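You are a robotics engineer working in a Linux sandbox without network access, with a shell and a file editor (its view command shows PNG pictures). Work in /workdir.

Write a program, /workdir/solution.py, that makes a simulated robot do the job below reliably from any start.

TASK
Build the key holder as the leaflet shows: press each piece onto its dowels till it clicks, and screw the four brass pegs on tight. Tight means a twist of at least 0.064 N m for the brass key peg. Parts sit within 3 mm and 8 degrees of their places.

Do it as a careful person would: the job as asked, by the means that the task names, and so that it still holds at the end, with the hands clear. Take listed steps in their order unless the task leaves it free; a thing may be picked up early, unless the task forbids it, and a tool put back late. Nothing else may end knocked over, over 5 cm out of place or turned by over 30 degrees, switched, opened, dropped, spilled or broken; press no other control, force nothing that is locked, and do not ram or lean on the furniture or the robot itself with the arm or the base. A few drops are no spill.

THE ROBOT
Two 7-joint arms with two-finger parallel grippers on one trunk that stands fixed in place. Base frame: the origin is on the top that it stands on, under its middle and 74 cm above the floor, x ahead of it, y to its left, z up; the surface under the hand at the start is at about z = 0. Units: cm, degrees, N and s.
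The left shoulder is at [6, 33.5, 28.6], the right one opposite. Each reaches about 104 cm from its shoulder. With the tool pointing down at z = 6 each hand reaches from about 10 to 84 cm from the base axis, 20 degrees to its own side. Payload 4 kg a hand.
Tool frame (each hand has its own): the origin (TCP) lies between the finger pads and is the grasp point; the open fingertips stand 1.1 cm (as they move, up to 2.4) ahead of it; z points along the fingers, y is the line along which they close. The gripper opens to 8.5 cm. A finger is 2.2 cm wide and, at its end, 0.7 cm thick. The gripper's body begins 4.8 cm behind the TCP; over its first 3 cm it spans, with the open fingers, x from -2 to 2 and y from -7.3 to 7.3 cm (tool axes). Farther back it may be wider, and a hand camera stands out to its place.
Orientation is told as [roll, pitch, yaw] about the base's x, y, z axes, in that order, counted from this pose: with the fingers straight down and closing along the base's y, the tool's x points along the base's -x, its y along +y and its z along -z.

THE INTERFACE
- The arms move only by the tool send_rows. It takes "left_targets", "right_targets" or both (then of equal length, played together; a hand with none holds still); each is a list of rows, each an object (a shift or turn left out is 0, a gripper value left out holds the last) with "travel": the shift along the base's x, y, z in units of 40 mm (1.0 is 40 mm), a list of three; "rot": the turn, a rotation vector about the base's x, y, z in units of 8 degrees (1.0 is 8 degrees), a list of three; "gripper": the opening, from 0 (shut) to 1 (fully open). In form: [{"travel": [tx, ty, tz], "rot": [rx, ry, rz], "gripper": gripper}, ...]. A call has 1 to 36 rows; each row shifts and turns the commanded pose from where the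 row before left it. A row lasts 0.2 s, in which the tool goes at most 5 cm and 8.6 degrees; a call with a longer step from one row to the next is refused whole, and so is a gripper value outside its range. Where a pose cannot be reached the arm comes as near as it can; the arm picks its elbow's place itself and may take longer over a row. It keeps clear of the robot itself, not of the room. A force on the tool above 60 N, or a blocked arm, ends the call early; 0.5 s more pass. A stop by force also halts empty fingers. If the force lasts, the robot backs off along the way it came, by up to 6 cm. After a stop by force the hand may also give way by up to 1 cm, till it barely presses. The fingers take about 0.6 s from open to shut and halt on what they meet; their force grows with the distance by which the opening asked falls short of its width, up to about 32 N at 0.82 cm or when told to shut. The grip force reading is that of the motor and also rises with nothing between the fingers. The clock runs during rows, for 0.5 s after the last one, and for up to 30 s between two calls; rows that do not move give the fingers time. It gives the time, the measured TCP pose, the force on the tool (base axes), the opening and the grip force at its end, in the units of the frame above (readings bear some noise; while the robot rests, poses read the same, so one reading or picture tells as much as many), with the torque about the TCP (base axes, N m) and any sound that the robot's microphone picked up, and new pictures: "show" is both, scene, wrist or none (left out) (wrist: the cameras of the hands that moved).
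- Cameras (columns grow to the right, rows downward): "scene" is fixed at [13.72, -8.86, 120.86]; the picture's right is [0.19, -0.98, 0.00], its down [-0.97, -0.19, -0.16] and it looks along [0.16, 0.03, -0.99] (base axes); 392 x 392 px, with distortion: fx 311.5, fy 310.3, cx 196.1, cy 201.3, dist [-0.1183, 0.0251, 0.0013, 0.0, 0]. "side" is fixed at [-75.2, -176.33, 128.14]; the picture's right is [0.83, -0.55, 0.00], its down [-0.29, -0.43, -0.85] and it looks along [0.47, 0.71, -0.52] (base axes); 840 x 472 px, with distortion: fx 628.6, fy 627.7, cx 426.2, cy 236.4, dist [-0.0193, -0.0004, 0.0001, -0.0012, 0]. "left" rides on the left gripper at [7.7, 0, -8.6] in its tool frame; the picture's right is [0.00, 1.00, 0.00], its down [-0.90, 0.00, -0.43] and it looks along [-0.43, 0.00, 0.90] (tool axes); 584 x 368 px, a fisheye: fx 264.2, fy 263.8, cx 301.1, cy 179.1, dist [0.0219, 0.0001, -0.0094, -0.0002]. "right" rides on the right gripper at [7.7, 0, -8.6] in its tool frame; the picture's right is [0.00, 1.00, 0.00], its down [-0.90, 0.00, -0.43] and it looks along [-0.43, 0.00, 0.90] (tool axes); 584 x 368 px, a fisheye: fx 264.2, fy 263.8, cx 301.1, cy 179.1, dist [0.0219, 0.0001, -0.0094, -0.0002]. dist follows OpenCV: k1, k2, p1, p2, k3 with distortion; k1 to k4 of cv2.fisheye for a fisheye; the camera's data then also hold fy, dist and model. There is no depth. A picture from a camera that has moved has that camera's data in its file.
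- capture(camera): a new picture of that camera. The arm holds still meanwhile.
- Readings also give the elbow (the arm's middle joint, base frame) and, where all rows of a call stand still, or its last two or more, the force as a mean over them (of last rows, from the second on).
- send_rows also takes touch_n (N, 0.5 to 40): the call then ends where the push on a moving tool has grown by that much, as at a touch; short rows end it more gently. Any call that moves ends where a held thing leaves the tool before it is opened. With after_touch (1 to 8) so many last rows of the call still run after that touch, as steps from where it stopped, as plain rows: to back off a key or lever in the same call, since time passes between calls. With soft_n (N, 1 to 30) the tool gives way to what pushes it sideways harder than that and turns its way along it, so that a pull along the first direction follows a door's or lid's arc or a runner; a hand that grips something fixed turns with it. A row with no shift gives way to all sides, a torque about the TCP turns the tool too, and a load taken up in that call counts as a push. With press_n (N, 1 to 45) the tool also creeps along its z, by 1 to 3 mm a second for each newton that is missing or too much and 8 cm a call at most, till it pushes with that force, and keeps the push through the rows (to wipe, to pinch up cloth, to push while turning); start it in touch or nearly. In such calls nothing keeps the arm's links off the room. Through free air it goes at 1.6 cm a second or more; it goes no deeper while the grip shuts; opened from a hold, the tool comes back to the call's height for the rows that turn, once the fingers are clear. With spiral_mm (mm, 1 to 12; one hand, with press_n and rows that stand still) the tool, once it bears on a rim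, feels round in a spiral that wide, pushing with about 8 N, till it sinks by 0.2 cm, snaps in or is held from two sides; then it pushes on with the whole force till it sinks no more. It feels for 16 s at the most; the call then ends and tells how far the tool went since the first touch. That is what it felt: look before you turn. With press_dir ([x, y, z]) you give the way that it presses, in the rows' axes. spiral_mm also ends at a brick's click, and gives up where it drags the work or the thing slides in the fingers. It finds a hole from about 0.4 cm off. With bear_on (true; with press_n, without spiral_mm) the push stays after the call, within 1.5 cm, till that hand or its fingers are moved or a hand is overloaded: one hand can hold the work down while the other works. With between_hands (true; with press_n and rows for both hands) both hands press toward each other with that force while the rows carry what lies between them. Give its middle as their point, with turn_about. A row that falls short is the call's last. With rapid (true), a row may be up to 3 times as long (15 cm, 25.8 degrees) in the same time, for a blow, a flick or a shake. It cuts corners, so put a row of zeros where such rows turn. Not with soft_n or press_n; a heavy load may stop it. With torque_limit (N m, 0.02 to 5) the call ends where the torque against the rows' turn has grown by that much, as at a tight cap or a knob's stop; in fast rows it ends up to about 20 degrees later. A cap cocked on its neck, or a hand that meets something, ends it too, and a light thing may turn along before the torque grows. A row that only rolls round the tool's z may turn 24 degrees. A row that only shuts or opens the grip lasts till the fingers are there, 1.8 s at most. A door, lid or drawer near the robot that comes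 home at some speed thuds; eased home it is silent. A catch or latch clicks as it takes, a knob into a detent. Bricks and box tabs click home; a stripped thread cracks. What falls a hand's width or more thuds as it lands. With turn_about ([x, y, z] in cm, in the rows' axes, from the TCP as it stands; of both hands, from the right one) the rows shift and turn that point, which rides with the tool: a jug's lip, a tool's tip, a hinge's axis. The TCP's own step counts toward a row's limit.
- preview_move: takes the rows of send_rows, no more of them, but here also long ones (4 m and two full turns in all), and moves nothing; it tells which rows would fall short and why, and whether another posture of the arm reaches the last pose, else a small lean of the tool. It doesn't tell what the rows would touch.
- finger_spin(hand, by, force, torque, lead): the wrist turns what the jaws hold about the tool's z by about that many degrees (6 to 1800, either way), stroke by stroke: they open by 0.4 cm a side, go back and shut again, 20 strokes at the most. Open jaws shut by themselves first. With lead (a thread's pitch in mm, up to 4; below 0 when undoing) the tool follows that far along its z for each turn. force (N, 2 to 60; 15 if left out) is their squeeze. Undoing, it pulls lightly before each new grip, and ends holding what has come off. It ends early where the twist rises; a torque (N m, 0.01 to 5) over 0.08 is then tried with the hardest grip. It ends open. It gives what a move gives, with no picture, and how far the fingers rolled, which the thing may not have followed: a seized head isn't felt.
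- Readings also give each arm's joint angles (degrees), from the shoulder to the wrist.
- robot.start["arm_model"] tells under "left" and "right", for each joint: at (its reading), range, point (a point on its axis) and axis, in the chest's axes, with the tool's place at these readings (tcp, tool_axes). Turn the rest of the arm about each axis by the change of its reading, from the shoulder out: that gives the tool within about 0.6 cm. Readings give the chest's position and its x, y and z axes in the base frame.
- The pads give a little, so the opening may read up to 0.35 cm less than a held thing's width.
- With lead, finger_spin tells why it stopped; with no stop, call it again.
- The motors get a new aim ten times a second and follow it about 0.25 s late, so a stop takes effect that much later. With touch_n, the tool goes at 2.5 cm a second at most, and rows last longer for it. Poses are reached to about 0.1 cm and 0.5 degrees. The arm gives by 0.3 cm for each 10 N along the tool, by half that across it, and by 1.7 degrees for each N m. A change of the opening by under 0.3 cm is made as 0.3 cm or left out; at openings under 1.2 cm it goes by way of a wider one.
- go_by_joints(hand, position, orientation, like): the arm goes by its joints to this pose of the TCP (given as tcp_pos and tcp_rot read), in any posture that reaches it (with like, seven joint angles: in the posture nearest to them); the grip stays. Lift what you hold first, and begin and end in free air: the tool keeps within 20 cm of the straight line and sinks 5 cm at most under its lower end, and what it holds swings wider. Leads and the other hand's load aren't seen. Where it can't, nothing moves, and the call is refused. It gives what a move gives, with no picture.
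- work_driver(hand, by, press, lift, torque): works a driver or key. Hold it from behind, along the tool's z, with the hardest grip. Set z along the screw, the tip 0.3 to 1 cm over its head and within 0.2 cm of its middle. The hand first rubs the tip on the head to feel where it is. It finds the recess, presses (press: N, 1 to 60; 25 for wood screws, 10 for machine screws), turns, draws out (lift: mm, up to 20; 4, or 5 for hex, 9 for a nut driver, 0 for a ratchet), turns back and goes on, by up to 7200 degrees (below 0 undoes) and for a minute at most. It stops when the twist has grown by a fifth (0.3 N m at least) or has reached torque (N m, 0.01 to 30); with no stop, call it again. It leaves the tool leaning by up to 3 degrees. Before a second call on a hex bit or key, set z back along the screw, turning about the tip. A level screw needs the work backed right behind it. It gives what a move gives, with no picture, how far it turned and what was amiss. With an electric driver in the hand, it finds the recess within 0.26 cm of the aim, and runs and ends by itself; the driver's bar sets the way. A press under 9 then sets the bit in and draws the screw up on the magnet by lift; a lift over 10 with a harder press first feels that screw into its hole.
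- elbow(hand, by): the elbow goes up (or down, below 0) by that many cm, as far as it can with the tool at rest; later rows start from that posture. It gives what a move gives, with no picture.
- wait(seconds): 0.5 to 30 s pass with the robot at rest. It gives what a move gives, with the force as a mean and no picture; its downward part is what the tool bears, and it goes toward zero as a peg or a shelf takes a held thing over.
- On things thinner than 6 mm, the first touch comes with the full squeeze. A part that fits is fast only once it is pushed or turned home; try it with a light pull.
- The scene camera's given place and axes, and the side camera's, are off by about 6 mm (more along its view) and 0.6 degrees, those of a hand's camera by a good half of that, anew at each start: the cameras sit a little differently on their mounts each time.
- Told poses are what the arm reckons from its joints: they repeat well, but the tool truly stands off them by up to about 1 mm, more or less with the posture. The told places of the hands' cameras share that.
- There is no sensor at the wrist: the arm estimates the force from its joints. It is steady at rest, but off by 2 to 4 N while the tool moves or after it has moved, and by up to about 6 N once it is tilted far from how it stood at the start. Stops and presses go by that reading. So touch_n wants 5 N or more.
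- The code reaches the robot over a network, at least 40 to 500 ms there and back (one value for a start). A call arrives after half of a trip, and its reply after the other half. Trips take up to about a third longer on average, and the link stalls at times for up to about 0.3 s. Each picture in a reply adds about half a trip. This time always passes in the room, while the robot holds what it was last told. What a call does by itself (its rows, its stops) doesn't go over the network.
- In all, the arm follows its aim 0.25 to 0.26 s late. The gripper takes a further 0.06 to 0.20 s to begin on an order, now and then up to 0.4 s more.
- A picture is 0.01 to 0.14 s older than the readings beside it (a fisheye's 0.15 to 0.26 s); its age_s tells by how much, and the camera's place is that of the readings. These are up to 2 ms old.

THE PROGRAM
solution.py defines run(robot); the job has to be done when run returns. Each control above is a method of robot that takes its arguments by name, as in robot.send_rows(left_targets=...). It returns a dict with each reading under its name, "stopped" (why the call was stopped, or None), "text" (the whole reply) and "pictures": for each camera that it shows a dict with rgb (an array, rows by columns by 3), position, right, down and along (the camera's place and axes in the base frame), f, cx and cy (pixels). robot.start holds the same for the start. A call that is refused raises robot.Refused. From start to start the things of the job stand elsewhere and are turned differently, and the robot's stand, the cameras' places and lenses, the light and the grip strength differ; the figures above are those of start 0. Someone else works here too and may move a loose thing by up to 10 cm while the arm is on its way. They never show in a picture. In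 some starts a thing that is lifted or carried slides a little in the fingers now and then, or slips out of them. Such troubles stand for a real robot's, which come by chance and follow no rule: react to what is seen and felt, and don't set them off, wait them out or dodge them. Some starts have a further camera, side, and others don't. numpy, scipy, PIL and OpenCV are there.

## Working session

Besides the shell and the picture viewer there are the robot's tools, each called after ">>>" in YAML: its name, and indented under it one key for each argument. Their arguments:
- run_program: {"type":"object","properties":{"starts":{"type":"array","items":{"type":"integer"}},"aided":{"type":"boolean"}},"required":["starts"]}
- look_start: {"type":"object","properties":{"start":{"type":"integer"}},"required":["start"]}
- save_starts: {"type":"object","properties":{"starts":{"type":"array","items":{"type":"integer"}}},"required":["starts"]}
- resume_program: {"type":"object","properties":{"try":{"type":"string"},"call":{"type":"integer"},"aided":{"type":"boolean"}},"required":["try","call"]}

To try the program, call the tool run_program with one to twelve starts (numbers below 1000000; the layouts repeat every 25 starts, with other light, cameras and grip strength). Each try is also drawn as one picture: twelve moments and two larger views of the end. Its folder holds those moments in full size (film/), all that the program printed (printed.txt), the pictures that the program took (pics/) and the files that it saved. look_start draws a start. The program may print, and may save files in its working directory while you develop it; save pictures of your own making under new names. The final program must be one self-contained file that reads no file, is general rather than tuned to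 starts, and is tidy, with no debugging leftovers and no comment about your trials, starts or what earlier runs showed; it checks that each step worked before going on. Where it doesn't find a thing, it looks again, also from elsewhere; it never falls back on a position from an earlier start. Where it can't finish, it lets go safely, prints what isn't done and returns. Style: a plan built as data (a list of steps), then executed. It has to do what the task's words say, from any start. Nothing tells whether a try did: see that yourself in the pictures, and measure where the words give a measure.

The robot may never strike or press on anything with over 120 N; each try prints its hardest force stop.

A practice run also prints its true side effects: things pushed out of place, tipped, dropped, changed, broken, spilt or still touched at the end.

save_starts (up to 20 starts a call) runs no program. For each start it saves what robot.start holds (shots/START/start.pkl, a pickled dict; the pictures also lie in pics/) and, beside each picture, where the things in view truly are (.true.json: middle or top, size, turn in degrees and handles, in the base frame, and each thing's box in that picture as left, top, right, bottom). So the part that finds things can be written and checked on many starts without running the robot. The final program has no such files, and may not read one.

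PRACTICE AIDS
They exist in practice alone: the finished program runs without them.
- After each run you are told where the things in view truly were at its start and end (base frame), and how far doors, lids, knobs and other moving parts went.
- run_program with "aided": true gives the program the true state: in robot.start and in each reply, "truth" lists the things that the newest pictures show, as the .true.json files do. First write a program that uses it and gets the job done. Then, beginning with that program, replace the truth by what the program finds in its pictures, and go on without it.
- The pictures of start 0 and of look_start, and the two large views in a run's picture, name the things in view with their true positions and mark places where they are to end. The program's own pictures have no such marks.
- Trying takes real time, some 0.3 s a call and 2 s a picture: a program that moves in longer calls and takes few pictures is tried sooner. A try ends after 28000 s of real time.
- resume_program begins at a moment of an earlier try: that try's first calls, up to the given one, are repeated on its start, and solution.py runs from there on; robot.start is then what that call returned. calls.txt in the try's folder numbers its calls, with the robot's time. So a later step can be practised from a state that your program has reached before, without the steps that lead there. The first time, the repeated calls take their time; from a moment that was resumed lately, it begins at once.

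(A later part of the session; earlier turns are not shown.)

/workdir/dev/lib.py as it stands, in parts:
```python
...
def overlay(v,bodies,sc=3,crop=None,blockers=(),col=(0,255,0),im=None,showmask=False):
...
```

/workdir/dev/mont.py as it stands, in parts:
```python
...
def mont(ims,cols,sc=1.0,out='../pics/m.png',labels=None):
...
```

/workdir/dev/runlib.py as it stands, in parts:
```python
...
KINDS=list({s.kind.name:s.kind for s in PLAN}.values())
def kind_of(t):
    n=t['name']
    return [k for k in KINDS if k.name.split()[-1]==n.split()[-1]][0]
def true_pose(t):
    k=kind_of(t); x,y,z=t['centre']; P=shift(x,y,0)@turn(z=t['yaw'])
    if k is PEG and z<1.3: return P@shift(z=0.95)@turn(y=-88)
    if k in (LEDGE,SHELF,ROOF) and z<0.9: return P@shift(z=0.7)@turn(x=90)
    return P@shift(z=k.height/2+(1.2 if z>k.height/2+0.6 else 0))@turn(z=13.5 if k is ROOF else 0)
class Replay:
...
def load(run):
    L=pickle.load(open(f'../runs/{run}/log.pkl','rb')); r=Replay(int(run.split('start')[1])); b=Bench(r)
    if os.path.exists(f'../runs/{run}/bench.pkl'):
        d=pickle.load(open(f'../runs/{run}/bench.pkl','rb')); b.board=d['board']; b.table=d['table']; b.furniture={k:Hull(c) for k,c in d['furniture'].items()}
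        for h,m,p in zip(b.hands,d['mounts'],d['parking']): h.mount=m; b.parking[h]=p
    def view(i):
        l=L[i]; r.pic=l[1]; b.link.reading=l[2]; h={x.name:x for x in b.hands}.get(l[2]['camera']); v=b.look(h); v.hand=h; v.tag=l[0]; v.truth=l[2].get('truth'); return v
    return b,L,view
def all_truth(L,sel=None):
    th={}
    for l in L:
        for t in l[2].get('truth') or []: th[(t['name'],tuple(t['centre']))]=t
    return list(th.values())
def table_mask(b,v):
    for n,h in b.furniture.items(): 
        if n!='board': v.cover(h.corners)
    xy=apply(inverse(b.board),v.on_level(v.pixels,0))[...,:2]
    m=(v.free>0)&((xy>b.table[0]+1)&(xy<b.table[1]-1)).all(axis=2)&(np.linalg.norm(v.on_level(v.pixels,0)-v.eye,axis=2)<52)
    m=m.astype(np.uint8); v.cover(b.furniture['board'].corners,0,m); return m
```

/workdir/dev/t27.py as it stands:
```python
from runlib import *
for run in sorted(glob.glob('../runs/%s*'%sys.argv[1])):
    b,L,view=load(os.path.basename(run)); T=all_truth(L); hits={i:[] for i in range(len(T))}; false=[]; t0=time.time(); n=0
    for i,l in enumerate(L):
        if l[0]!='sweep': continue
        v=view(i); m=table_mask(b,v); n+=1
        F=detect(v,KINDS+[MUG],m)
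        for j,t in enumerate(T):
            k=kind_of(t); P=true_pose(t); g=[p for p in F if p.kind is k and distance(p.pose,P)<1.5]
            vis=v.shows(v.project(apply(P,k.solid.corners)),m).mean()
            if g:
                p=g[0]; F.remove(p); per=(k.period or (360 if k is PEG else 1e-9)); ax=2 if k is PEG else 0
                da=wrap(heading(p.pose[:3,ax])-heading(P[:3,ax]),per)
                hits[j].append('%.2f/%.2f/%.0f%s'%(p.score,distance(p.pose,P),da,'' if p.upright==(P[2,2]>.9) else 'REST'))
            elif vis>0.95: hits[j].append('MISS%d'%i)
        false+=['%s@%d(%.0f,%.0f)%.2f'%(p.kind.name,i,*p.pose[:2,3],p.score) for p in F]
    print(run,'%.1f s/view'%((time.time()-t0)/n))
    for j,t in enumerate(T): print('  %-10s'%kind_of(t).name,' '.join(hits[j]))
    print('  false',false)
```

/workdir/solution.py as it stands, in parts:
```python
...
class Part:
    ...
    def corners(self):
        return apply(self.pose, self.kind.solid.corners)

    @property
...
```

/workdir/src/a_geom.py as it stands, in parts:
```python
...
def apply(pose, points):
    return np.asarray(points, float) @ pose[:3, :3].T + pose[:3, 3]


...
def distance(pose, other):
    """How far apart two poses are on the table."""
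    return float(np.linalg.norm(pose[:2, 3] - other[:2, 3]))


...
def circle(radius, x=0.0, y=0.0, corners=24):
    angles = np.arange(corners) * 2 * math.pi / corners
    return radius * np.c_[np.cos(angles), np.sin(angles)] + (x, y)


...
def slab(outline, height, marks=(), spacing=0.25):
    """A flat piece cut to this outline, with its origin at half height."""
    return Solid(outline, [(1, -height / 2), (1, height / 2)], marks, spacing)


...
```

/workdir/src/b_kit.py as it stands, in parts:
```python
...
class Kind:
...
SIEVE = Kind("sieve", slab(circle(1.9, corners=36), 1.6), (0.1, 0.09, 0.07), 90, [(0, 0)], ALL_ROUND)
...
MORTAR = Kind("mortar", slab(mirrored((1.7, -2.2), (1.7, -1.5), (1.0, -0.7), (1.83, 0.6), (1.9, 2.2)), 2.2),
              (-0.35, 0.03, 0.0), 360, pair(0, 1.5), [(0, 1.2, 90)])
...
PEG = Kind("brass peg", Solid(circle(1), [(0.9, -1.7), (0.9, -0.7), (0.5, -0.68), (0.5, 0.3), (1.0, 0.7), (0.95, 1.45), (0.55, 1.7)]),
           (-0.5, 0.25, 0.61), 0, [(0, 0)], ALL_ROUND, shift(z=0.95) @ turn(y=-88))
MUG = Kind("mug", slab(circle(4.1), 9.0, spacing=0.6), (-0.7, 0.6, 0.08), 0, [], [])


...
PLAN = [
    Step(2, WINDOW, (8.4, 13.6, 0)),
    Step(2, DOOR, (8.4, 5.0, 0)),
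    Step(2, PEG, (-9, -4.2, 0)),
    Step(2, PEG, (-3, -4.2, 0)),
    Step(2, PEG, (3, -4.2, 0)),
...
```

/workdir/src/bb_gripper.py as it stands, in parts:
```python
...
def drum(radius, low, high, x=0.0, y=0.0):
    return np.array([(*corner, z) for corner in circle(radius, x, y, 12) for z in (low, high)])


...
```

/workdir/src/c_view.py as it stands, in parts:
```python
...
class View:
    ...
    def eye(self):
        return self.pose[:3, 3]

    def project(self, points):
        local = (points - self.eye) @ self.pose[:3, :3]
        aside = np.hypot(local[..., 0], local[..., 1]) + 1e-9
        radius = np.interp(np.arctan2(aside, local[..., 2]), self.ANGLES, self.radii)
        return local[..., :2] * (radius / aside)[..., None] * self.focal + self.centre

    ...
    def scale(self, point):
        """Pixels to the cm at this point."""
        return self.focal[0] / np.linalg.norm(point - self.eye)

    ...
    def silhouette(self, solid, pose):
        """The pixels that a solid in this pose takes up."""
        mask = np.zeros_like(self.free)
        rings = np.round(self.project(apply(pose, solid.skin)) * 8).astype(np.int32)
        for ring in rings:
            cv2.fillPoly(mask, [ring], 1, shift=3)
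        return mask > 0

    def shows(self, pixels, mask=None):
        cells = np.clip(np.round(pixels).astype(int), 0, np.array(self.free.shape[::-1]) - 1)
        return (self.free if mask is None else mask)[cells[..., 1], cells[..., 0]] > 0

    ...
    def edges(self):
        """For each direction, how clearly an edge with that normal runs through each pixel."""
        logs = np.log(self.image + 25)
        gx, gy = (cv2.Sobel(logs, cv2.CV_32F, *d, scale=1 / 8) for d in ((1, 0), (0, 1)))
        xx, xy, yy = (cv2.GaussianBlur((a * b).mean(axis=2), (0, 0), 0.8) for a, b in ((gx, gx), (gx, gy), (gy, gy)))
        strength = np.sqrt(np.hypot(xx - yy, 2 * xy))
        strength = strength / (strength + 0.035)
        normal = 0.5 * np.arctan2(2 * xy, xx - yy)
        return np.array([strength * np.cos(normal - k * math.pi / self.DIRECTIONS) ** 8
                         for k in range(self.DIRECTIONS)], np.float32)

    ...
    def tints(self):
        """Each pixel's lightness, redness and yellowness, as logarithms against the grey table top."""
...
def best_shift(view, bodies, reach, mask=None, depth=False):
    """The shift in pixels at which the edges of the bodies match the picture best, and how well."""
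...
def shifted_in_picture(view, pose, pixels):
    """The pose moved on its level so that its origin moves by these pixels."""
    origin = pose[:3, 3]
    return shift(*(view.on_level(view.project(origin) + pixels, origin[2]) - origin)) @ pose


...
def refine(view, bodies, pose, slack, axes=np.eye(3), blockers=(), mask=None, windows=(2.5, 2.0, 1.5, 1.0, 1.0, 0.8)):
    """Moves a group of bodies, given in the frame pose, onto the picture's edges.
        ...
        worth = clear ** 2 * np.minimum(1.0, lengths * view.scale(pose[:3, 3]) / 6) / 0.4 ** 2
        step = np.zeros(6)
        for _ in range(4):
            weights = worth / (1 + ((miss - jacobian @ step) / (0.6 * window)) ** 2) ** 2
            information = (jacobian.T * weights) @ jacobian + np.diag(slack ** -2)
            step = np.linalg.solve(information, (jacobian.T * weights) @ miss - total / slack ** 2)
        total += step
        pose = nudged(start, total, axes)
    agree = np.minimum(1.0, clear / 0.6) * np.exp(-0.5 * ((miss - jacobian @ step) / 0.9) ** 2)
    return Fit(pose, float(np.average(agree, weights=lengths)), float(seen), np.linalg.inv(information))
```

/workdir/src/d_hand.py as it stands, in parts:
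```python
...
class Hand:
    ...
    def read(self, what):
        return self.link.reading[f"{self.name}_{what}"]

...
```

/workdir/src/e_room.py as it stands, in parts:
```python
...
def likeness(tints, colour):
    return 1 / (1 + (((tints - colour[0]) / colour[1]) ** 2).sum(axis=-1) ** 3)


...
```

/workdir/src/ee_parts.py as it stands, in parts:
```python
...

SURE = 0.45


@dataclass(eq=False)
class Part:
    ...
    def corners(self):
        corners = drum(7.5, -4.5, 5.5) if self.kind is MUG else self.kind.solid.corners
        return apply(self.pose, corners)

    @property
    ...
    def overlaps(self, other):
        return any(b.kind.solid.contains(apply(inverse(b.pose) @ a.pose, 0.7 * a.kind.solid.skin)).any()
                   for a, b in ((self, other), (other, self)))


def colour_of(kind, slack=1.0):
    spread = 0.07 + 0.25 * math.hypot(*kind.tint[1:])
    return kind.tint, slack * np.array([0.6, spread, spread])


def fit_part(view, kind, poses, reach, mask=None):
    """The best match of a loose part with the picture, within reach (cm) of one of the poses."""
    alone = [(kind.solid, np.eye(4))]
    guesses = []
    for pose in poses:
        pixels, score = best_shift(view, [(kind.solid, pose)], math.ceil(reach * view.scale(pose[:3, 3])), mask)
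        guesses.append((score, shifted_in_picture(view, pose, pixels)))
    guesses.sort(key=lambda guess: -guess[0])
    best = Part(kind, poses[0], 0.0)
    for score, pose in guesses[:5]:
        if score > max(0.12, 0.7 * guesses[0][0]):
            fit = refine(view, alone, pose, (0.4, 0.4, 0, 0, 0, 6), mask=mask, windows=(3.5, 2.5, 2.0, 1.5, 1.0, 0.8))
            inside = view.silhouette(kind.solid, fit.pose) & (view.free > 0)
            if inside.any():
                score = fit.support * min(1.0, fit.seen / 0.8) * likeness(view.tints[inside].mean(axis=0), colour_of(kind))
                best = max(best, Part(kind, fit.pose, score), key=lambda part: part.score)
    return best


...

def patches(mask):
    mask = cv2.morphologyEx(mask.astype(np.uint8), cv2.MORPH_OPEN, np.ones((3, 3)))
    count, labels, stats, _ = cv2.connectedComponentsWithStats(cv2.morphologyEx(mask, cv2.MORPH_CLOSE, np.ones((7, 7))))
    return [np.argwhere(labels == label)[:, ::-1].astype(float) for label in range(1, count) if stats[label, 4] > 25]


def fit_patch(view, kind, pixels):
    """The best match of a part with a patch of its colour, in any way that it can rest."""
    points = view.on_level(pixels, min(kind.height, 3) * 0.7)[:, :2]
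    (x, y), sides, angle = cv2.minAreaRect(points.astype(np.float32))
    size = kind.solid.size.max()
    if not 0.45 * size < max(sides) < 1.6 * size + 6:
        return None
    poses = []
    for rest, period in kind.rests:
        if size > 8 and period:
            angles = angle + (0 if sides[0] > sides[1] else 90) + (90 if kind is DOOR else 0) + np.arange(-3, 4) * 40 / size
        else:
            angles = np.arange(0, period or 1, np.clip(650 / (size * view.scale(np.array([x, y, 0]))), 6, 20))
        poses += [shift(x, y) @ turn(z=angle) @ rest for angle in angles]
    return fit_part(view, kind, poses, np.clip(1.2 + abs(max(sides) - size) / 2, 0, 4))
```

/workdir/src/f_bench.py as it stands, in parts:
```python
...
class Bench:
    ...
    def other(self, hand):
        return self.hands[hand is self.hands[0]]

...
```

View /workdir/pics/m.png

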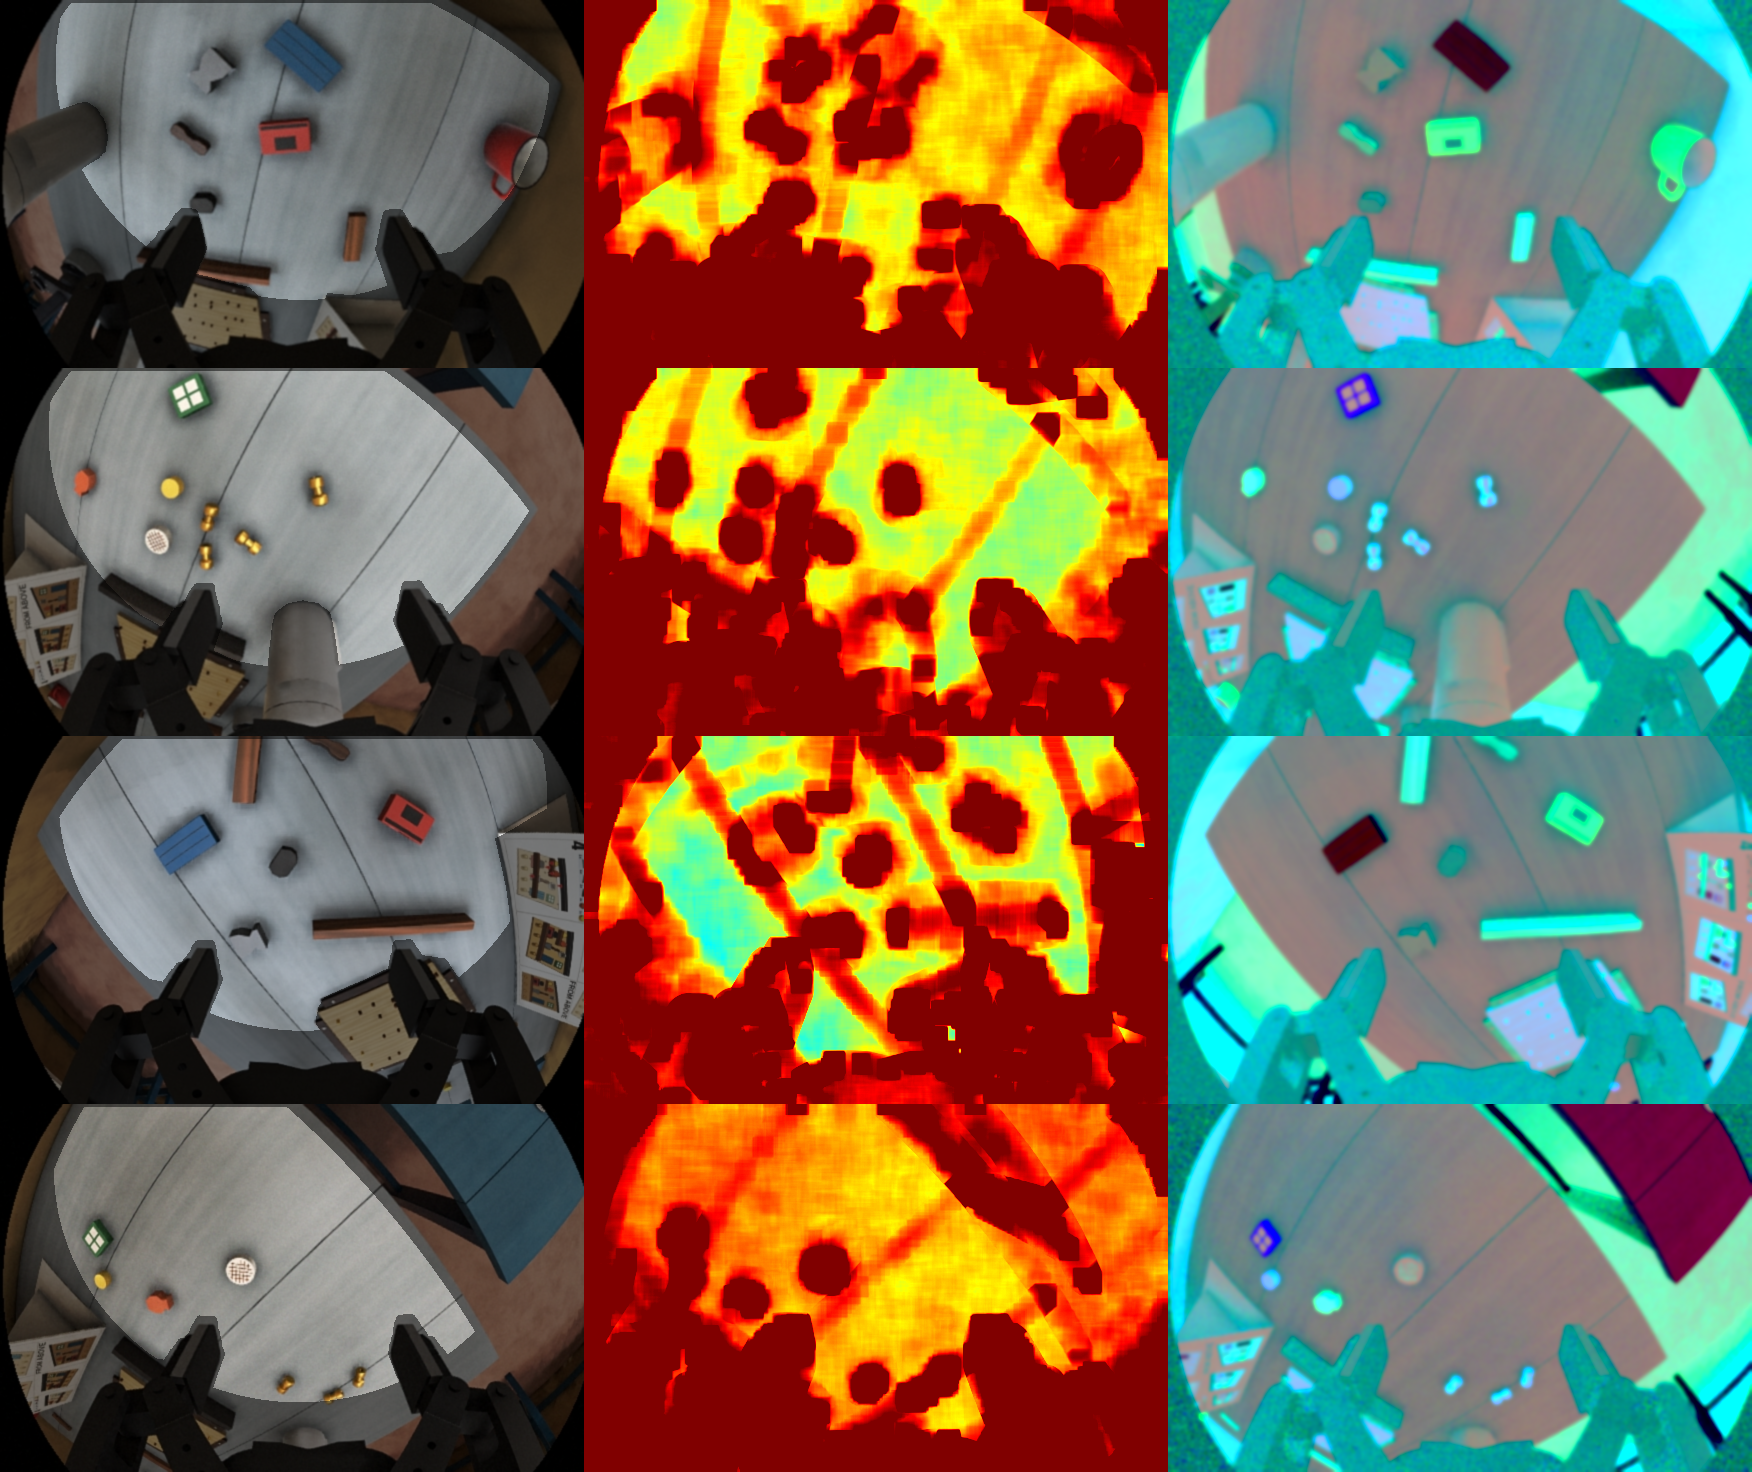

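```bash
cd /workdir; python - <<'EOF'
s=open('src/b_kit.py').read()
s=s.replace('MUG = Kind("mug", slab(circle(4.1), 9.0, spacing=0.6), (-0.7, 0.6, 0.08), 0, [], [])\n','')
open('src/b_kit.py','w').write(s)
s=open('src/ee_parts.py').read()
s=s.replace('''        corners = drum(7.5, -4.5, 5.5) if self.kind is MUG else self.kind.solid.corners
        return apply(self.pose, corners)
''','''        return apply(self.pose, self.kind.solid.corners)
''')
a=s.index('def fit_part'); b=s.index('def patches')
s=s[:a]+'''def grown(mask, pixels):
    return cv2.dilate(mask.astype(np.uint8), cv2.getStructuringElement(cv2.MORPH_ELLIPSE, (2 * pixels + 1,) * 2)) > 0


def stands_out(tints):
    return (np.linalg.norm(tints[..., 1:], axis=-1) > 0.11) | (tints[..., 0] < -0.7)


def rate(view, kind, fit, mask):
    """How sure a match is: by its edges, by its colour, and by the bare table round it."""
    inside = view.silhouette(kind.solid, fit.pose)
    margin = math.ceil(0.4 * view.scale(fit.pose[:3, 3]))
    around = view.tints[grown(inside, 2 * margin + 1) & ~grown(inside, margin + 1) & (mask > 0)]
    inside = view.tints[inside & (view.free > 0)]
    if not len(inside) or not len(around):
        return 0.0
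    runs_on = np.mean(stands_out(around) * likeness(around, colour_of(kind)))
    return fit.support * min(1.0, fit.seen / 0.8) * likeness(inside.mean(axis=0), colour_of(kind)) * (1 - runs_on)


def fit_part(view, kind, poses, reach, mask):
    """The best match of a loose part with the picture, within reach (cm) of one of the poses."""
    guesses = []
    for pose in poses:
        pixels, score = best_shift(view, [(kind.solid, pose)], math.ceil(reach * view.scale(pose[:3, 3])))
        guesses.append((score, shifted_in_picture(view, pose, pixels)))
    guesses.sort(key=lambda guess: -guess[0])
    fits = [refine(view, [(kind.solid, np.eye(4))], pose, (0.4, 0.4, 0, 0, 0, 6), windows=(3.5, 2.5, 2.0, 1.5, 1.0, 0.8))
            for score, pose in guesses[:5] if score > max(0.12, 0.7 * guesses[0][0])]
    return max((Part(kind, fit.pose, rate(view, kind, fit, mask)) for fit in fits),
               key=lambda part: part.score, default=Part(kind, poses[0], 0.0))


def detect(view, kinds, mask):
    """The loose parts of these kinds that the picture may show within the mask."""
    smooth = cv2.GaussianBlur(view.tints, (0, 0), 1.5)
    grain = cv2.cornerMinEigenVal(np.ascontiguousarray(smooth[..., 0]), 21)
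    plain = stands_out(smooth)
    found = []
    for kind in kinds:
        coloured = (mask > 0) & (likeness(smooth, colour_of(kind, 1.25)) > 0.5)
        coloured &= (grain > 5e-4) & ~grown(np.linalg.norm(smooth[..., 1:], axis=2) > 0.2, 10) if kind in (MORTAR, SIEVE) else plain
        for _ in range(3 if kind is PEG else 1):
            new = [part for patch in patches(coloured) for part in [fit_patch(view, kind, patch, mask)] if part and part.score > SURE]
            found += new
            for part in new:
                coloured &= ~grown(view.silhouette(kind.solid, part.pose), 3)
    return found


def choose(sightings, known=()):
    """The surest sightings that together with the known parts make up no more than the kit."""
    chosen = list(known)
    for part in sorted(sightings, key=lambda part: -part.score - 0.008 * part.kind.solid.size.max()):
        wanted = sum(step.kind is part.kind for step in PLAN) - sum(other.kind is part.kind for other in chosen)
        if wanted > 0 and not any(part.overlaps(other) for other in chosen):
            chosen.append(part)
    return chosen


'''+s[b:]
s=s.replace("def fit_patch(view, kind, pixels):","def fit_patch(view, kind, pixels, mask):").replace("abs(max(sides) - size) / 2, 0, 4))","abs(max(sides) - size) / 2, 0, 4), mask)")
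open('src/ee_parts.py','w').write(s)
EOF
cd dev; sed -i 's/KINDS+\[MUG\]/KINDS/' t27.py; python - <<'EOF'
s=open('t27.py').read()
s=s.replace("F=detect(v,KINDS,m)","F=detect(v,KINDS,m); S+=F").replace("false=[];","false=[]; S=[];")
s+='''    C=choose(S); bad=[p for p in C if not any(kind_of(t) is p.kind and distance(p.pose,true_pose(t))<1 for t in T)]
    print('  chosen',len(C),'bad',[(p.kind.name,p.pose[:2,3],p.score) for p in bad])
'''
open('t27.py','w').write(s)
EOF
python t27.py 011 | grep -E "runs|mortar|sieve|cheese|false|chosen|door|MISS"
```

```text
../runs/011_start10 1.5 s/view
  mortar     0.84/0.08/-1 0.86/0.18/-2 0.51/0.44/178
  door       0.88/0.04/-2 0.94/0.16/-1 0.51/0.22/-1 0.91/0.18/-0
  cheese     0.70/0.07/-0 0.72/0.12/-0 0.85/0.23/0
  sieve      0.80/0.02/-23 0.84/0.20/-13
  brass peg  MISS13 0.66/0.42/-175
  false ['mortar@9(61,49)0.54', 'mortar@10(24,0)0.49', 'mortar@10(19,14)0.52', 'mortar@10(29,4)0.52', 'mortar@11(60,50)0.46', 'shelf@11(55,40)0.52', 'pot@12(35,-4)0.55', 'pot@13(35,-4)0.45', 'mortar@14(27,8)0.54', 'mortar@14(22,2)0.46', 'mortar@15(61,50)0.56', 'mortar@15(73,54)0.54', 'mortar@15(33,38)0.50', 'mortar@15(57,39)0.51', 'mortar@16(34,40)0.50', 'mortar@16(60,50)0.48', 'mortar@17(24,0)0.49', 'mortar@17(26,7)0.53', 'mortar@17(19,14)0.52', 'pot@18(34,-5)0.54', 'pot@18(27,4)0.48', 'mortar@18(29,7)0.56', 'shelf@18(59,26)0.74', 'mortar@19(22,2)0.50', 'mortar@19(31,5)0.49', 'mortar@19(19,14)0.52', 'mortar@19(19,24)0.47', 'pot@20(17,-56)0.49', 'mortar@20(2,-39)0.48']
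  chosen 16 bad []
../runs/011_start16 1.5 s/view
  mortar     0.56/1.12/107 0.61/0.10/-4
  door       0.88/0.12/-1 0.82/0.26/0 0.72/0.28/0
  cheese     0.84/0.13/-0 0.87/0.08/0
  sieve      0.91/0.04/-4 0.93/0.01/-3
  brass peg  0.71/0.37/-177 MISS11 0.76/0.16/3 0.65/0.59/-28
  false ['pot@9(25,37)0.46', 'mortar@9(37,55)0.46', 'mortar@9(37,44)0.57', 'mortar@9(29,28)0.50', 'stove@9(71,45)0.49', 'window@10(33,-58)0.89', 'pestle@10(20,12)0.50', 'mortar@10(25,-21)0.61', 'mortar@10(21,-19)0.45', 'mortar@10(16,6)0.47', 'mortar@10(32,-26)0.51', 'mortar@10(38,-21)0.51', 'mortar@10(50,-22)0.57', 'shelf@10(22,15)0.68', 'brass peg@11(28,-39)0.48', 'mortar@11(59,-68)0.45', 'mortar@11(43,-20)0.46', 'pestle@12(23,10)0.48', 'mortar@12(38,12)0.49', 'mortar@12(15,-12)0.48', 'pot@14(39,-23)0.49', 'mortar@14(35,-19)0.57', 'mortar@14(26,-19)0.57', 'mortar@14(43,6)0.49', 'mortar@14(56,24)0.49', 'mortar@14(34,11)0.50', 'pestle@17(68,50)0.46', 'pestle@17(53,29)0.57', 'mortar@17(30,27)0.50', 'roof@17(77,8)0.48', 'mortar@18(38,12)0.47', 'mortar@18(11,28)0.46']
  chosen 16 bad []
../runs/011_start22 1.4 s/view
  mortar     0.83/0.02/-1 0.87/0.17/-0
  door       0.85/0.26/0 0.95/0.12/0
  cheese     0.76/0.12/-0 0.84/0.14/-0 0.90/0.20/-0
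  sieve      0.80/0.18/-27 0.88/0.19/13
  false ['pestle@9(17,10)0.52', 'pestle@9(14,10)0.57', 'pestle@9(24,23)0.47', 'pot@9(27,23)0.47', 'mortar@9(33,8)0.46', 'mortar@9(23,17)0.49', 'mortar@9(24,60)0.47', 'shelf@9(23,13)0.64', 'mortar@10(24,-27)0.54', 'mortar@10(28,-20)0.55', 'mortar@10(14,-22)0.49', 'pestle@11(64,49)0.48', 'pestle@11(57,50)0.51', 'pot@11(26,25)0.58', 'mortar@11(50,60)0.45', 'mortar@11(44,28)0.58', 'pestle@12(14,-19)0.58', 'pot@12(13,-23)0.46', 'mortar@12(23,-42)0.46', 'roof@12(29,-24)0.64', 'window@13(34,-56)0.95', 'window@13(34,-56)0.95', 'pot@13(28,-25)0.50', 'mortar@14(5,47)0.51', 'mortar@14(5,60)0.52', 'mortar@14(22,60)0.49', 'pot@15(23,12)0.51', 'mortar@15(6,5)0.50', 'mortar@15(12,10)0.51', 'mortar@15(6,11)0.54', 'mortar@15(23,17)0.50', 'mortar@16(7,-12)0.54', 'mortar@16(7,-5)0.54', 'brass peg@17(31,-44)0.45']
  chosen 16 bad []
../runs/011_start8 1.3 s/view
  mortar     0.77/0.21/-0 0.89/0.32/-1
  door       0.58/0.20/0 0.53/0.52/1
  cheese     0.78/0.31/0 0.84/0.08/-0 0.83/0.34/-0 0.91/0.20/-0
  sieve      0.72/0.08/3 0.89/0.07/4
  false ['brass peg@9(57,-39)0.53', 'mortar@9(47,-25)0.48', 'mortar@9(37,-34)0.50', 'mortar@9(43,-25)0.45', 'mortar@10(33,39)0.48', 'mortar@10(16,-1)0.57', 'mortar@10(18,33)0.49', 'mortar@10(16,20)0.49', 'brass peg@11(57,-38)0.49', 'mortar@11(35,-32)0.53', 'mortar@12(57,43)0.45', 'mortar@12(16,-0)0.50', 'mortar@12(59,34)0.47', 'mortar@12(38,9)0.55', 'stove@12(68,43)0.47', 'shelf@12(32,13)0.56', 'mortar@13(12,30)0.51', 'mortar@13(16,1)0.54', 'mortar@13(35,8)0.63', 'mortar@13(37,-24)0.57', 'roof@13(34,-29)0.85', 'mortar@14(56,36)0.55', 'mortar@14(56,43)0.50', 'mortar@14(19,34)0.55', 'mortar@14(34,43)0.49', 'mortar@14(30,44)0.47', 'mortar@14(59,55)0.49', 'shelf@14(18,16)0.54', 'pot@15(30,43)0.45', 'mortar@15(14,56)0.52', 'mortar@15(35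,56)0.56', 'brass peg@16(56,-39)0.56', 'mortar@16(40,-56)0.46', 'pot@17(24,-30)0.58', 'mortar@17(36,8)0.51', 'mortar@17(15,12)0.55', 'mortar@17(12,-29)0.50', 'pot@18(24,-28)0.62', 'brass peg@19(57,-38)0.50', 'mortar@19(49,-28)0.47', 'mortar@19(35,-25)0.57', 'mortar@19(27,-25)0.51', 'mortar@20(37,-24)0.47', 'mortar@20(37,-33)0.51', 'mortar@20(11,-28)0.58', 'mortar@20(12,-32)0.50']
  chosen 16 bad []
```

```bash
cd /workdir; python - <<'EOF'
s=open('src/c_view.py').read()
s=s.replace('''    agree = np.minimum(1.0, clear / 0.6) * np.exp(-0.5 * ((miss - jacobian @ step) / 0.9) ** 2)
''','''    sharp = (peak - np.percentile(slope, 40, axis=1)) / (colours.mean(axis=(1, 2)) + 25)
    agree = np.clip((sharp - 0.008) / 0.02, 0, 1) * np.exp(-0.5 * ((miss - jacobian @ step) / 0.9) ** 2)
''')
open('src/c_view.py','w').write(s)
EOF
cd dev; python t27.py 011 | cut -c1-600
cat > t29.py <<'EOF'
from runlib import *
ims=[]
for run,name in [('011_start16','mortar'),('011_start8','door'),('011_start10','door'),('011_start16','window')]:
    b,L,view=load(run); t=[t for t in all_truth(L) if name in t['name']][0]; P=true_pose(t); k=kind_of(t)
    for i,l in enumerate(L):
        if l[0]!='sweep': continue
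        v=view(i); m=table_mask(b,v)
        if v.shows(v.project(apply(P,k.solid.corners)),m).mean()<0.9: continue
        f=refine(v,[(k.solid,np.eye(4))],P,(.4,.4,0,0,0,6)); print(run,name,i,f.support,v.tints[v.silhouette(k.solid,f.pose)].mean(0),rate(v,k,f,m))
        ims.append(overlay(v,[(k.solid,f.pose)],4,(P[:3,3],45)))
mont(ims,5)
EOF
python t29.py
```

```text
../runs/011_start10 1.4 s/view
  ledge      0.93/0.20/-0 0.91/0.13/-0 0.94/0.23/0 0.67/1.15/0
  roof       0.98/0.14/-1 0.79/0.04/-1 0.78/0.14/-1 0.99/0.11/-1
  shelf      0.95/0.17/-1 0.97/0.06/-1 0.84/0.30/-2
  stove      0.90/0.18/-1 0.85/0.34/-0 0.90/0.16/-1 0.90/0.28/-1
  pot        0.98/0.02/-1 0.90/0.17/2 0.97/0.12/-1 0.85/0.32/-3
  mortar     0.81/0.08/-1 0.80/0.18/-2 MISS15
  pestle     0.82/0.16/-0 0.87/0.14/-0
  door       0.88/0.04/-2 0.94/0.16/-1 0.51/0.22/-1 0.91/0.18/-0
  window     0.96/0.36/0 0.93/0.21/-0 0.95/0.18/0
  water jar  0.81/0.29/-3 0.80/0.10/0 0.73/0.02/-4 0.72/0.36/-1 0.84/0.19/-1
  cheese     0.70/0.07/-0 0.72/0.12/-0 0.85/0.23/0
  sieve      0.78/0.02/-23 0.76/0.20/-13
  brass peg  0.71/0.26/177 0.70/0.12/-0 0.69/0.07/-1 0.60/0.45/18
  brass peg  0.67/0.20/-13 0.68/0.08/-176 0.56/0.19/3 0.63/0.16/2 0.68/0.21/2
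  brass peg  0.57/0.20/10
  brass peg  MISS13 0.62/0.42/-175
  false ['shelf@11(55,40)0.51', 'pot@12(35,-4)0.48', 'mortar@14(27,8)0.47', 'pot@18(34,-5)0.50', 'shelf@18(59,26)0.65']
  chosen 16 bad []
../runs/011_start16 1.6 s/view
  ledge      0.52/1.31/1 0.97/0.04/0 0.95/0.06/0 0.94/0.31/0
  roof       0.95/0.17/0 0.88/0.17/1
  shelf      0.91/0.12/-0 0.92/0.08/0 0.81/0.20/-0
  stove      0.80/0.12/0 0.84/0.11/0 0.66/0.20/-0 0.84/0.20/-1
  pot        0.81/0.06/5 0.90/0.10/1
  mortar     MISS9 0.55/0.10/-4
  pestle     0.83/0.06/1 0.80/0.31/3
  door       0.85/0.12/-1 0.80/0.26/0 0.72/0.28/0
  window     0.88/0.32/-0 0.59/0.11/-0 0.96/0.09/1
  water jar  0.87/0.04/0 0.81/0.06/2
  cheese     0.82/0.13/-0 0.87/0.08/0
  sieve      0.89/0.04/-4 0.92/0.01/-3
  brass peg  0.59/0.18/-1 0.75/0.03/-1
  brass peg  MISS10 0.65/0.08/-3
  brass peg  0.70/0.05/-177 0.77/0.07/-178
  brass peg  0.58/0.37/-177 MISS11 0.68/0.16/3 0.53/0.59/-28
  false ['window@10(33,-58)0.88', 'mortar@10(25,-21)0.50', 'shelf@10(22,14)0.63', 'pestle@17(53,29)0.45']
  chosen 16 bad []
../runs/011_start22 1.6 s/view
  ledge      0.95/0.11/-0 0.95/0.16/-0
  roof       0.97/0.08/0
  shelf      0.85/0.17/-0 0.84/0.26/-0 0.96/0.21/-1 0.79/0.24/-0
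  stove      0.85/0.08/-0 0.56/0.23/-0 0.92/0.33/-1 0.87/0.35/-1
  pot        0.65/0.01/-1 0.91/0.18/-2 0.89/0.44/173
  mortar     0.71/0.02/-1 0.86/0.17/-0
  pestle     0.76/0.14/0 0.68/0.30/-2 0.92/0.28/-0
  door       0.85/0.26/0 0.95/0.12/0
  window     0.84/0.19/-1 0.94/0.06/-0
  water jar  0.82/0.30/-2 0.75/0.22/-3
  cheese     0.76/0.12/-0 0.84/0.14/-0 0.90/0.20/-0
  sieve      0.69/0.18/-7 0.80/0.19/13
  brass peg  0.53/0.16/-178 0.53/0.07/3
  brass peg  0.55/0.23/-9 0.64/0.29/-174
  brass peg  0.74/0.18/-3 0.70/0.21/178
  brass peg  0.56/0.03/3 0.61/0.19/-0 0.70/0.20/2
  false ['pestle@9(17,10)0.45', 'pestle@9(14,10)0.52', 'shelf@9(23,13)0.61', 'pot@11(26,25)0.55', 'pestle@12(14,-19)0.53', 'roof@12(28,-24)0.60', 'window@13(34,-56)0.94', 'window@13(34,-56)0.94']
  chosen 16 bad []
../runs/011_start8 1.5 s/view
  ledge      0.87/0.03/-0 0.96/0.22/-1 0.60/0.18/-0
  roof       0.94/0.18/-1 0.99/0.05/-1 0.83/0.24/-1
  shelf      0.84/0.35/-0 0.89/0.27/1
  stove      0.87/0.04/0 0.66/0.36/0 0.89/0.30/1
  pot        0.91/0.11/2 0.87/0.38/-1 0.87/0.15/-179
  mortar     0.63/0.21/-0 0.87/0.32/-1
  pestle     0.87/0.18/1 0.81/0.21/-0 0.80/0.11/-2
  door       0.58/0.20/0 0.45/0.52/1
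  window     0.78/0.04/1 0.93/0.16/0 0.93/0.26/0
  water jar  0.80/0.27/0 0.88/0.02/1 0.89/0.18/3 0.80/0.20/-1
  cheese     0.76/0.31/0 0.84/0.08/-0 0.74/0.34/-0 0.91/0.20/-0
  sieve      0.72/0.08/3 0.81/0.07/-36
  brass peg  0.65/0.23/2 0.64/0.51/-17
  brass peg  0.63/0.14/0 0.62/0.71/-18 0.74/0.16/-1
  brass peg  0.71/0.09/177 0.87/0.24/-1 0.68/0.09/176
  brass peg  0.60/0.06/3 0.59/0.22/2 0.66/0.24/2
  false ['brass peg@9(57,-39)0.46', 'mortar@10(16,-1)0.45', 'mortar@13(35,8)0.52', 'roof@13(34,-29)0.80', 'shelf@14(18,16)0.53', 'pot@17(24,-30)0.52', 'pot@18(24,-28)0.51']
  chosen 16 bad []
011_start16 mortar 9 0.6594940490943837 [-0.226  0.026 -0.003] 0.659425193025093
011_start16 mortar 16 0.5462191203347354 [-0.331  0.025 -0.005] 0.5346241573596738
011_start10 door 9 0.8897789749022339 [-0.531 -0.33  -0.263] 0.8809739305047246
011_start10 door 16 0.9097153408154282 [-0.643 -0.444 -0.289] 0.9091046598964264
011_start16 window 13 0.9585484659086694 [-0.432 -0.24   0.245] 0.9562395288298061
```

View /workdir/pics/m.png

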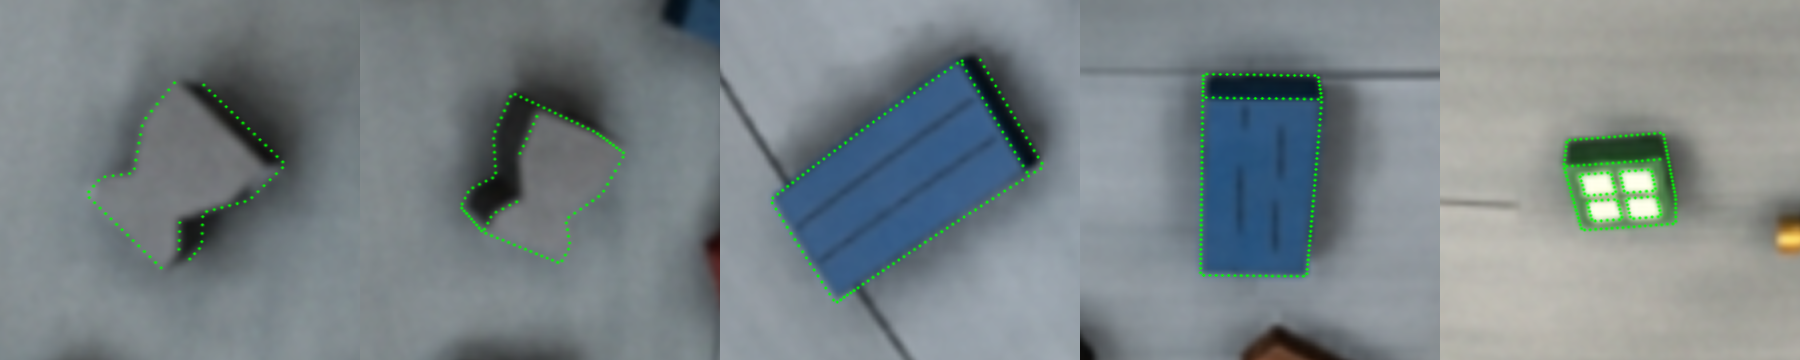

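```bash
cd /workdir/dev; cat > t30.py <<'EOF'
from runlib import *
ims=[]
for run,i in [('011_start16',9),('011_start16',16),('011_start10',15),('011_start8',10)]:
    b,L,view=load(run); v=view(i); mask=table_mask(b,v)
    smooth = cv2.GaussianBlur(v.tints, (0, 0), 1.5)
    grain = cv2.cornerMinEigenVal(np.ascontiguousarray(smooth[..., 0]), 21)
    im=np.clip(v.image,0,255).astype(np.uint8)
    g=np.clip((np.log10(grain+1e-9)+5)/3*255,0,255).astype(np.uint8)
    c=(mask > 0) & (likeness(smooth, colour_of(MORTAR, 1.25)) > 0.5)&(grain > 5e-4) & ~grown(np.linalg.norm(smooth[..., 1:], axis=2) > 0.2, 10)
    for p in patches(c): im[p[:,1].astype(int),p[:,0].astype(int),0]=255
    ims+=[im,cv2.applyColorMap(g,cv2.COLORMAP_JET)[...,::-1]]
mont(ims,2)
EOF
python t30.py
```

```text
(no output)
```

View /workdir/pics/m.png

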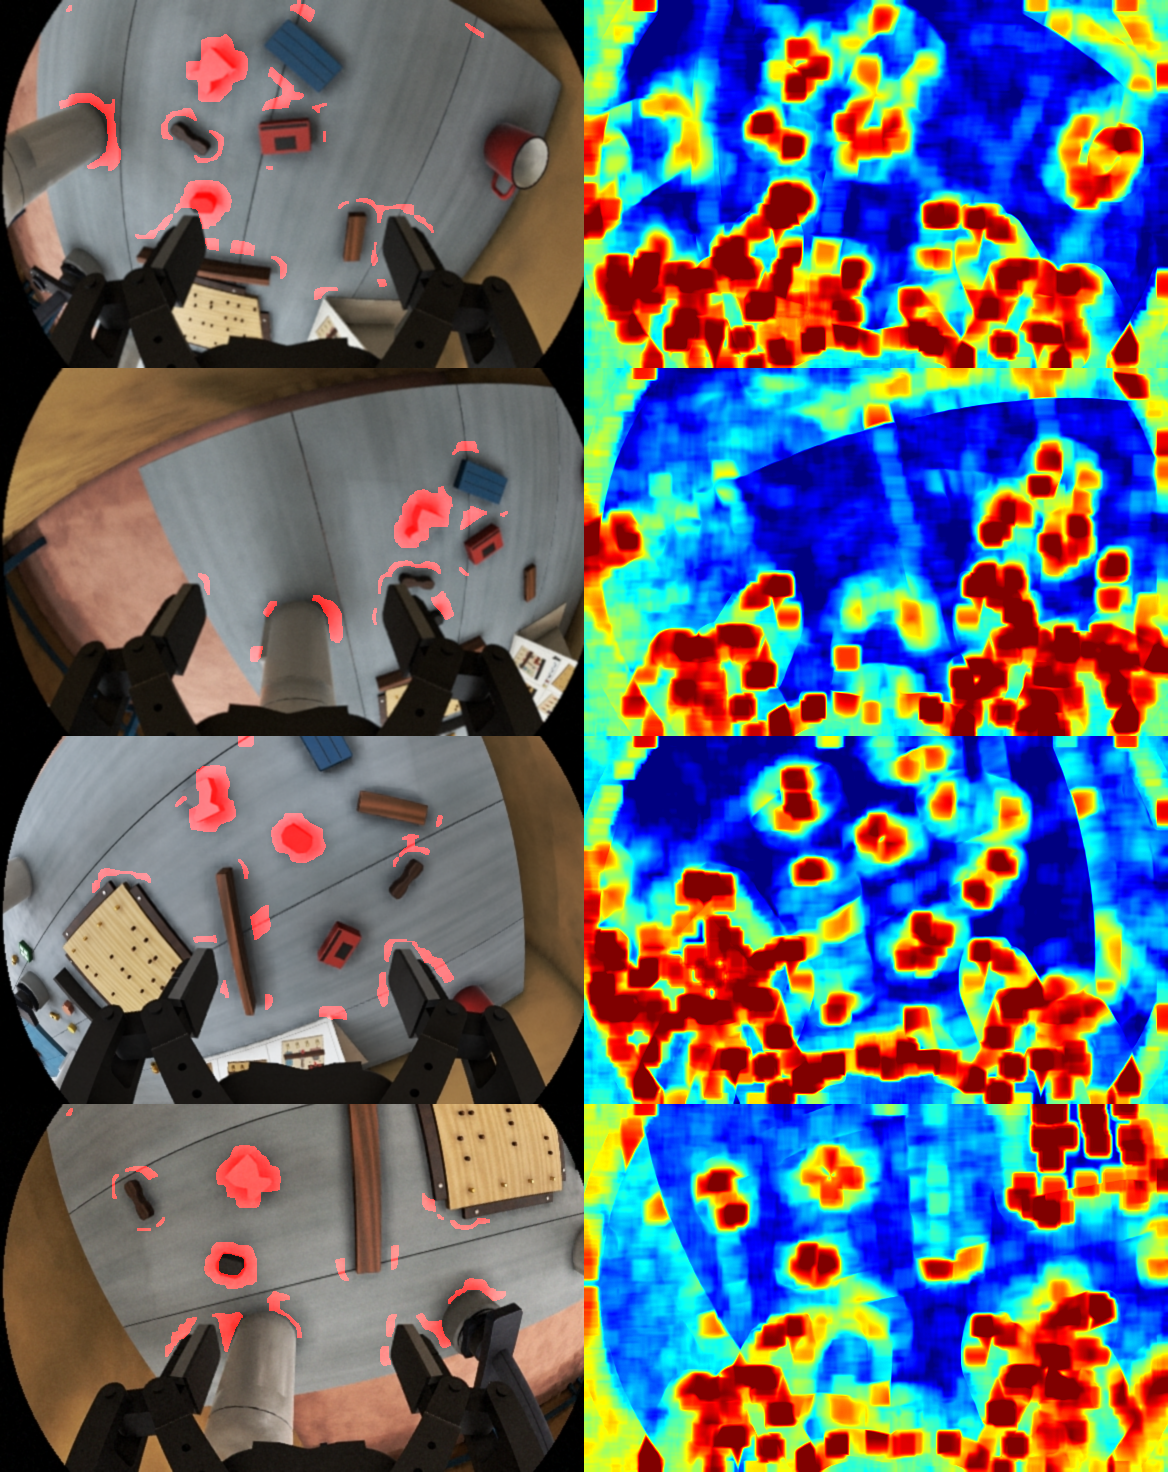

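```bash
cd /workdir; python - <<'EOF'
s=open('src/ee_parts.py').read()
s=s.replace("    if not 0.45 * size < max(sides) < 1.6 * size + 6:\n","    area = len(pixels) / view.scale(np.array([x, y, 0])) ** 2\n    if not 0.45 * size < max(sides) < 1.6 * size + 6 or area < (0.4 if kind in FAINT else 0.2) * size * kind.solid.size.min():\n")
s=s.replace("if kind in (MORTAR, SIEVE) else plain","if kind in FAINT else plain").replace("SURE = 0.45\n","SURE = 0.45\nFAINT = (MORTAR, SIEVE)             # their colour is nearly the table's\n")
s=s.replace("in guesses[:5] if score","in guesses[:8] if score")
open('src/ee_parts.py','w').write(s)
s=open('src/c_view.py').read()
s=s.replace("strength = strength / (strength + 0.035)","strength = strength ** 2 / (strength ** 2 + 0.02 ** 2)")
open('src/c_view.py','w').write(s)
EOF
cd dev; python t27.py 011 | cut -c1-600 | grep -E "runs|mortar|false|chosen|MISS|peg"
```

```text
../runs/011_start10 1.4 s/view
  mortar     0.81/0.08/-1 0.80/0.18/-2 0.66/0.34/-1
  brass peg  0.71/0.26/177 0.70/0.12/-0 0.69/0.07/-1 0.60/0.45/18
  brass peg  0.67/0.20/-13 0.68/0.08/-176 0.56/0.19/3 0.63/0.16/2 0.68/0.33/0
  brass peg  0.61/0.28/-2
  brass peg  0.62/0.12/179 0.71/0.24/-1
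  false ['shelf@11(55,40)0.51', 'pot@12(35,-4)0.48', 'mortar@14(27,8)0.47', 'mortar@17(24,0)0.46', 'pot@18(34,-5)0.50', 'shelf@18(59,26)0.65']
  chosen 16 bad []
../runs/011_start16 1.5 s/view
  mortar     MISS9 0.55/0.10/-4
  brass peg  0.59/0.18/-1 0.75/0.03/-1
  brass peg  0.64/0.31/177 0.65/0.08/-3
  brass peg  0.70/0.05/-177 0.77/0.07/-178
  brass peg  0.58/0.37/-177 0.52/0.60/-159 0.68/0.16/3 0.53/0.59/-28
  false ['shelf@9(37,15)0.58', 'window@10(33,-58)0.88', 'mortar@10(25,-21)0.50', 'shelf@10(22,14)0.63', 'pestle@17(53,29)0.45']
  chosen 16 bad []
../runs/011_start22 1.6 s/view
  mortar     0.71/0.02/-1 0.86/0.17/-0
  brass peg  0.53/0.18/-0 0.53/0.07/3
  brass peg  0.55/0.23/-9 0.64/0.29/-174
  brass peg  0.74/0.18/-3 0.68/0.24/178
  brass peg  0.56/0.03/3 0.61/0.19/-0 0.70/0.20/2
  false ['pestle@9(17,10)0.47', 'pestle@9(13,10)0.49', 'pestle@9(23,23)0.48', 'shelf@9(23,13)0.61', 'pot@11(26,25)0.53', 'pestle@12(14,-19)0.53', 'roof@12(29,-24)0.59', 'window@13(34,-56)0.94']
  chosen 16 bad []
../runs/011_start8 1.4 s/view
  mortar     0.63/0.21/-0 0.87/0.32/-1
  brass peg  0.65/0.23/2 0.64/0.51/-17
  brass peg  0.63/0.14/0 0.62/0.71/-18 0.74/0.16/-1
  brass peg  0.70/0.09/177 0.86/0.25/-1 0.68/0.09/176
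  brass peg  0.60/0.06/3 0.59/0.22/2 0.66/0.24/2
  false ['mortar@10(16,-1)0.45', 'shelf@12(33,13)0.50', 'roof@13(33,-29)0.82', 'shelf@14(18,16)0.53', 'pot@17(24,-30)0.47', 'pot@18(24,-28)0.52']
  chosen 16 bad []
```

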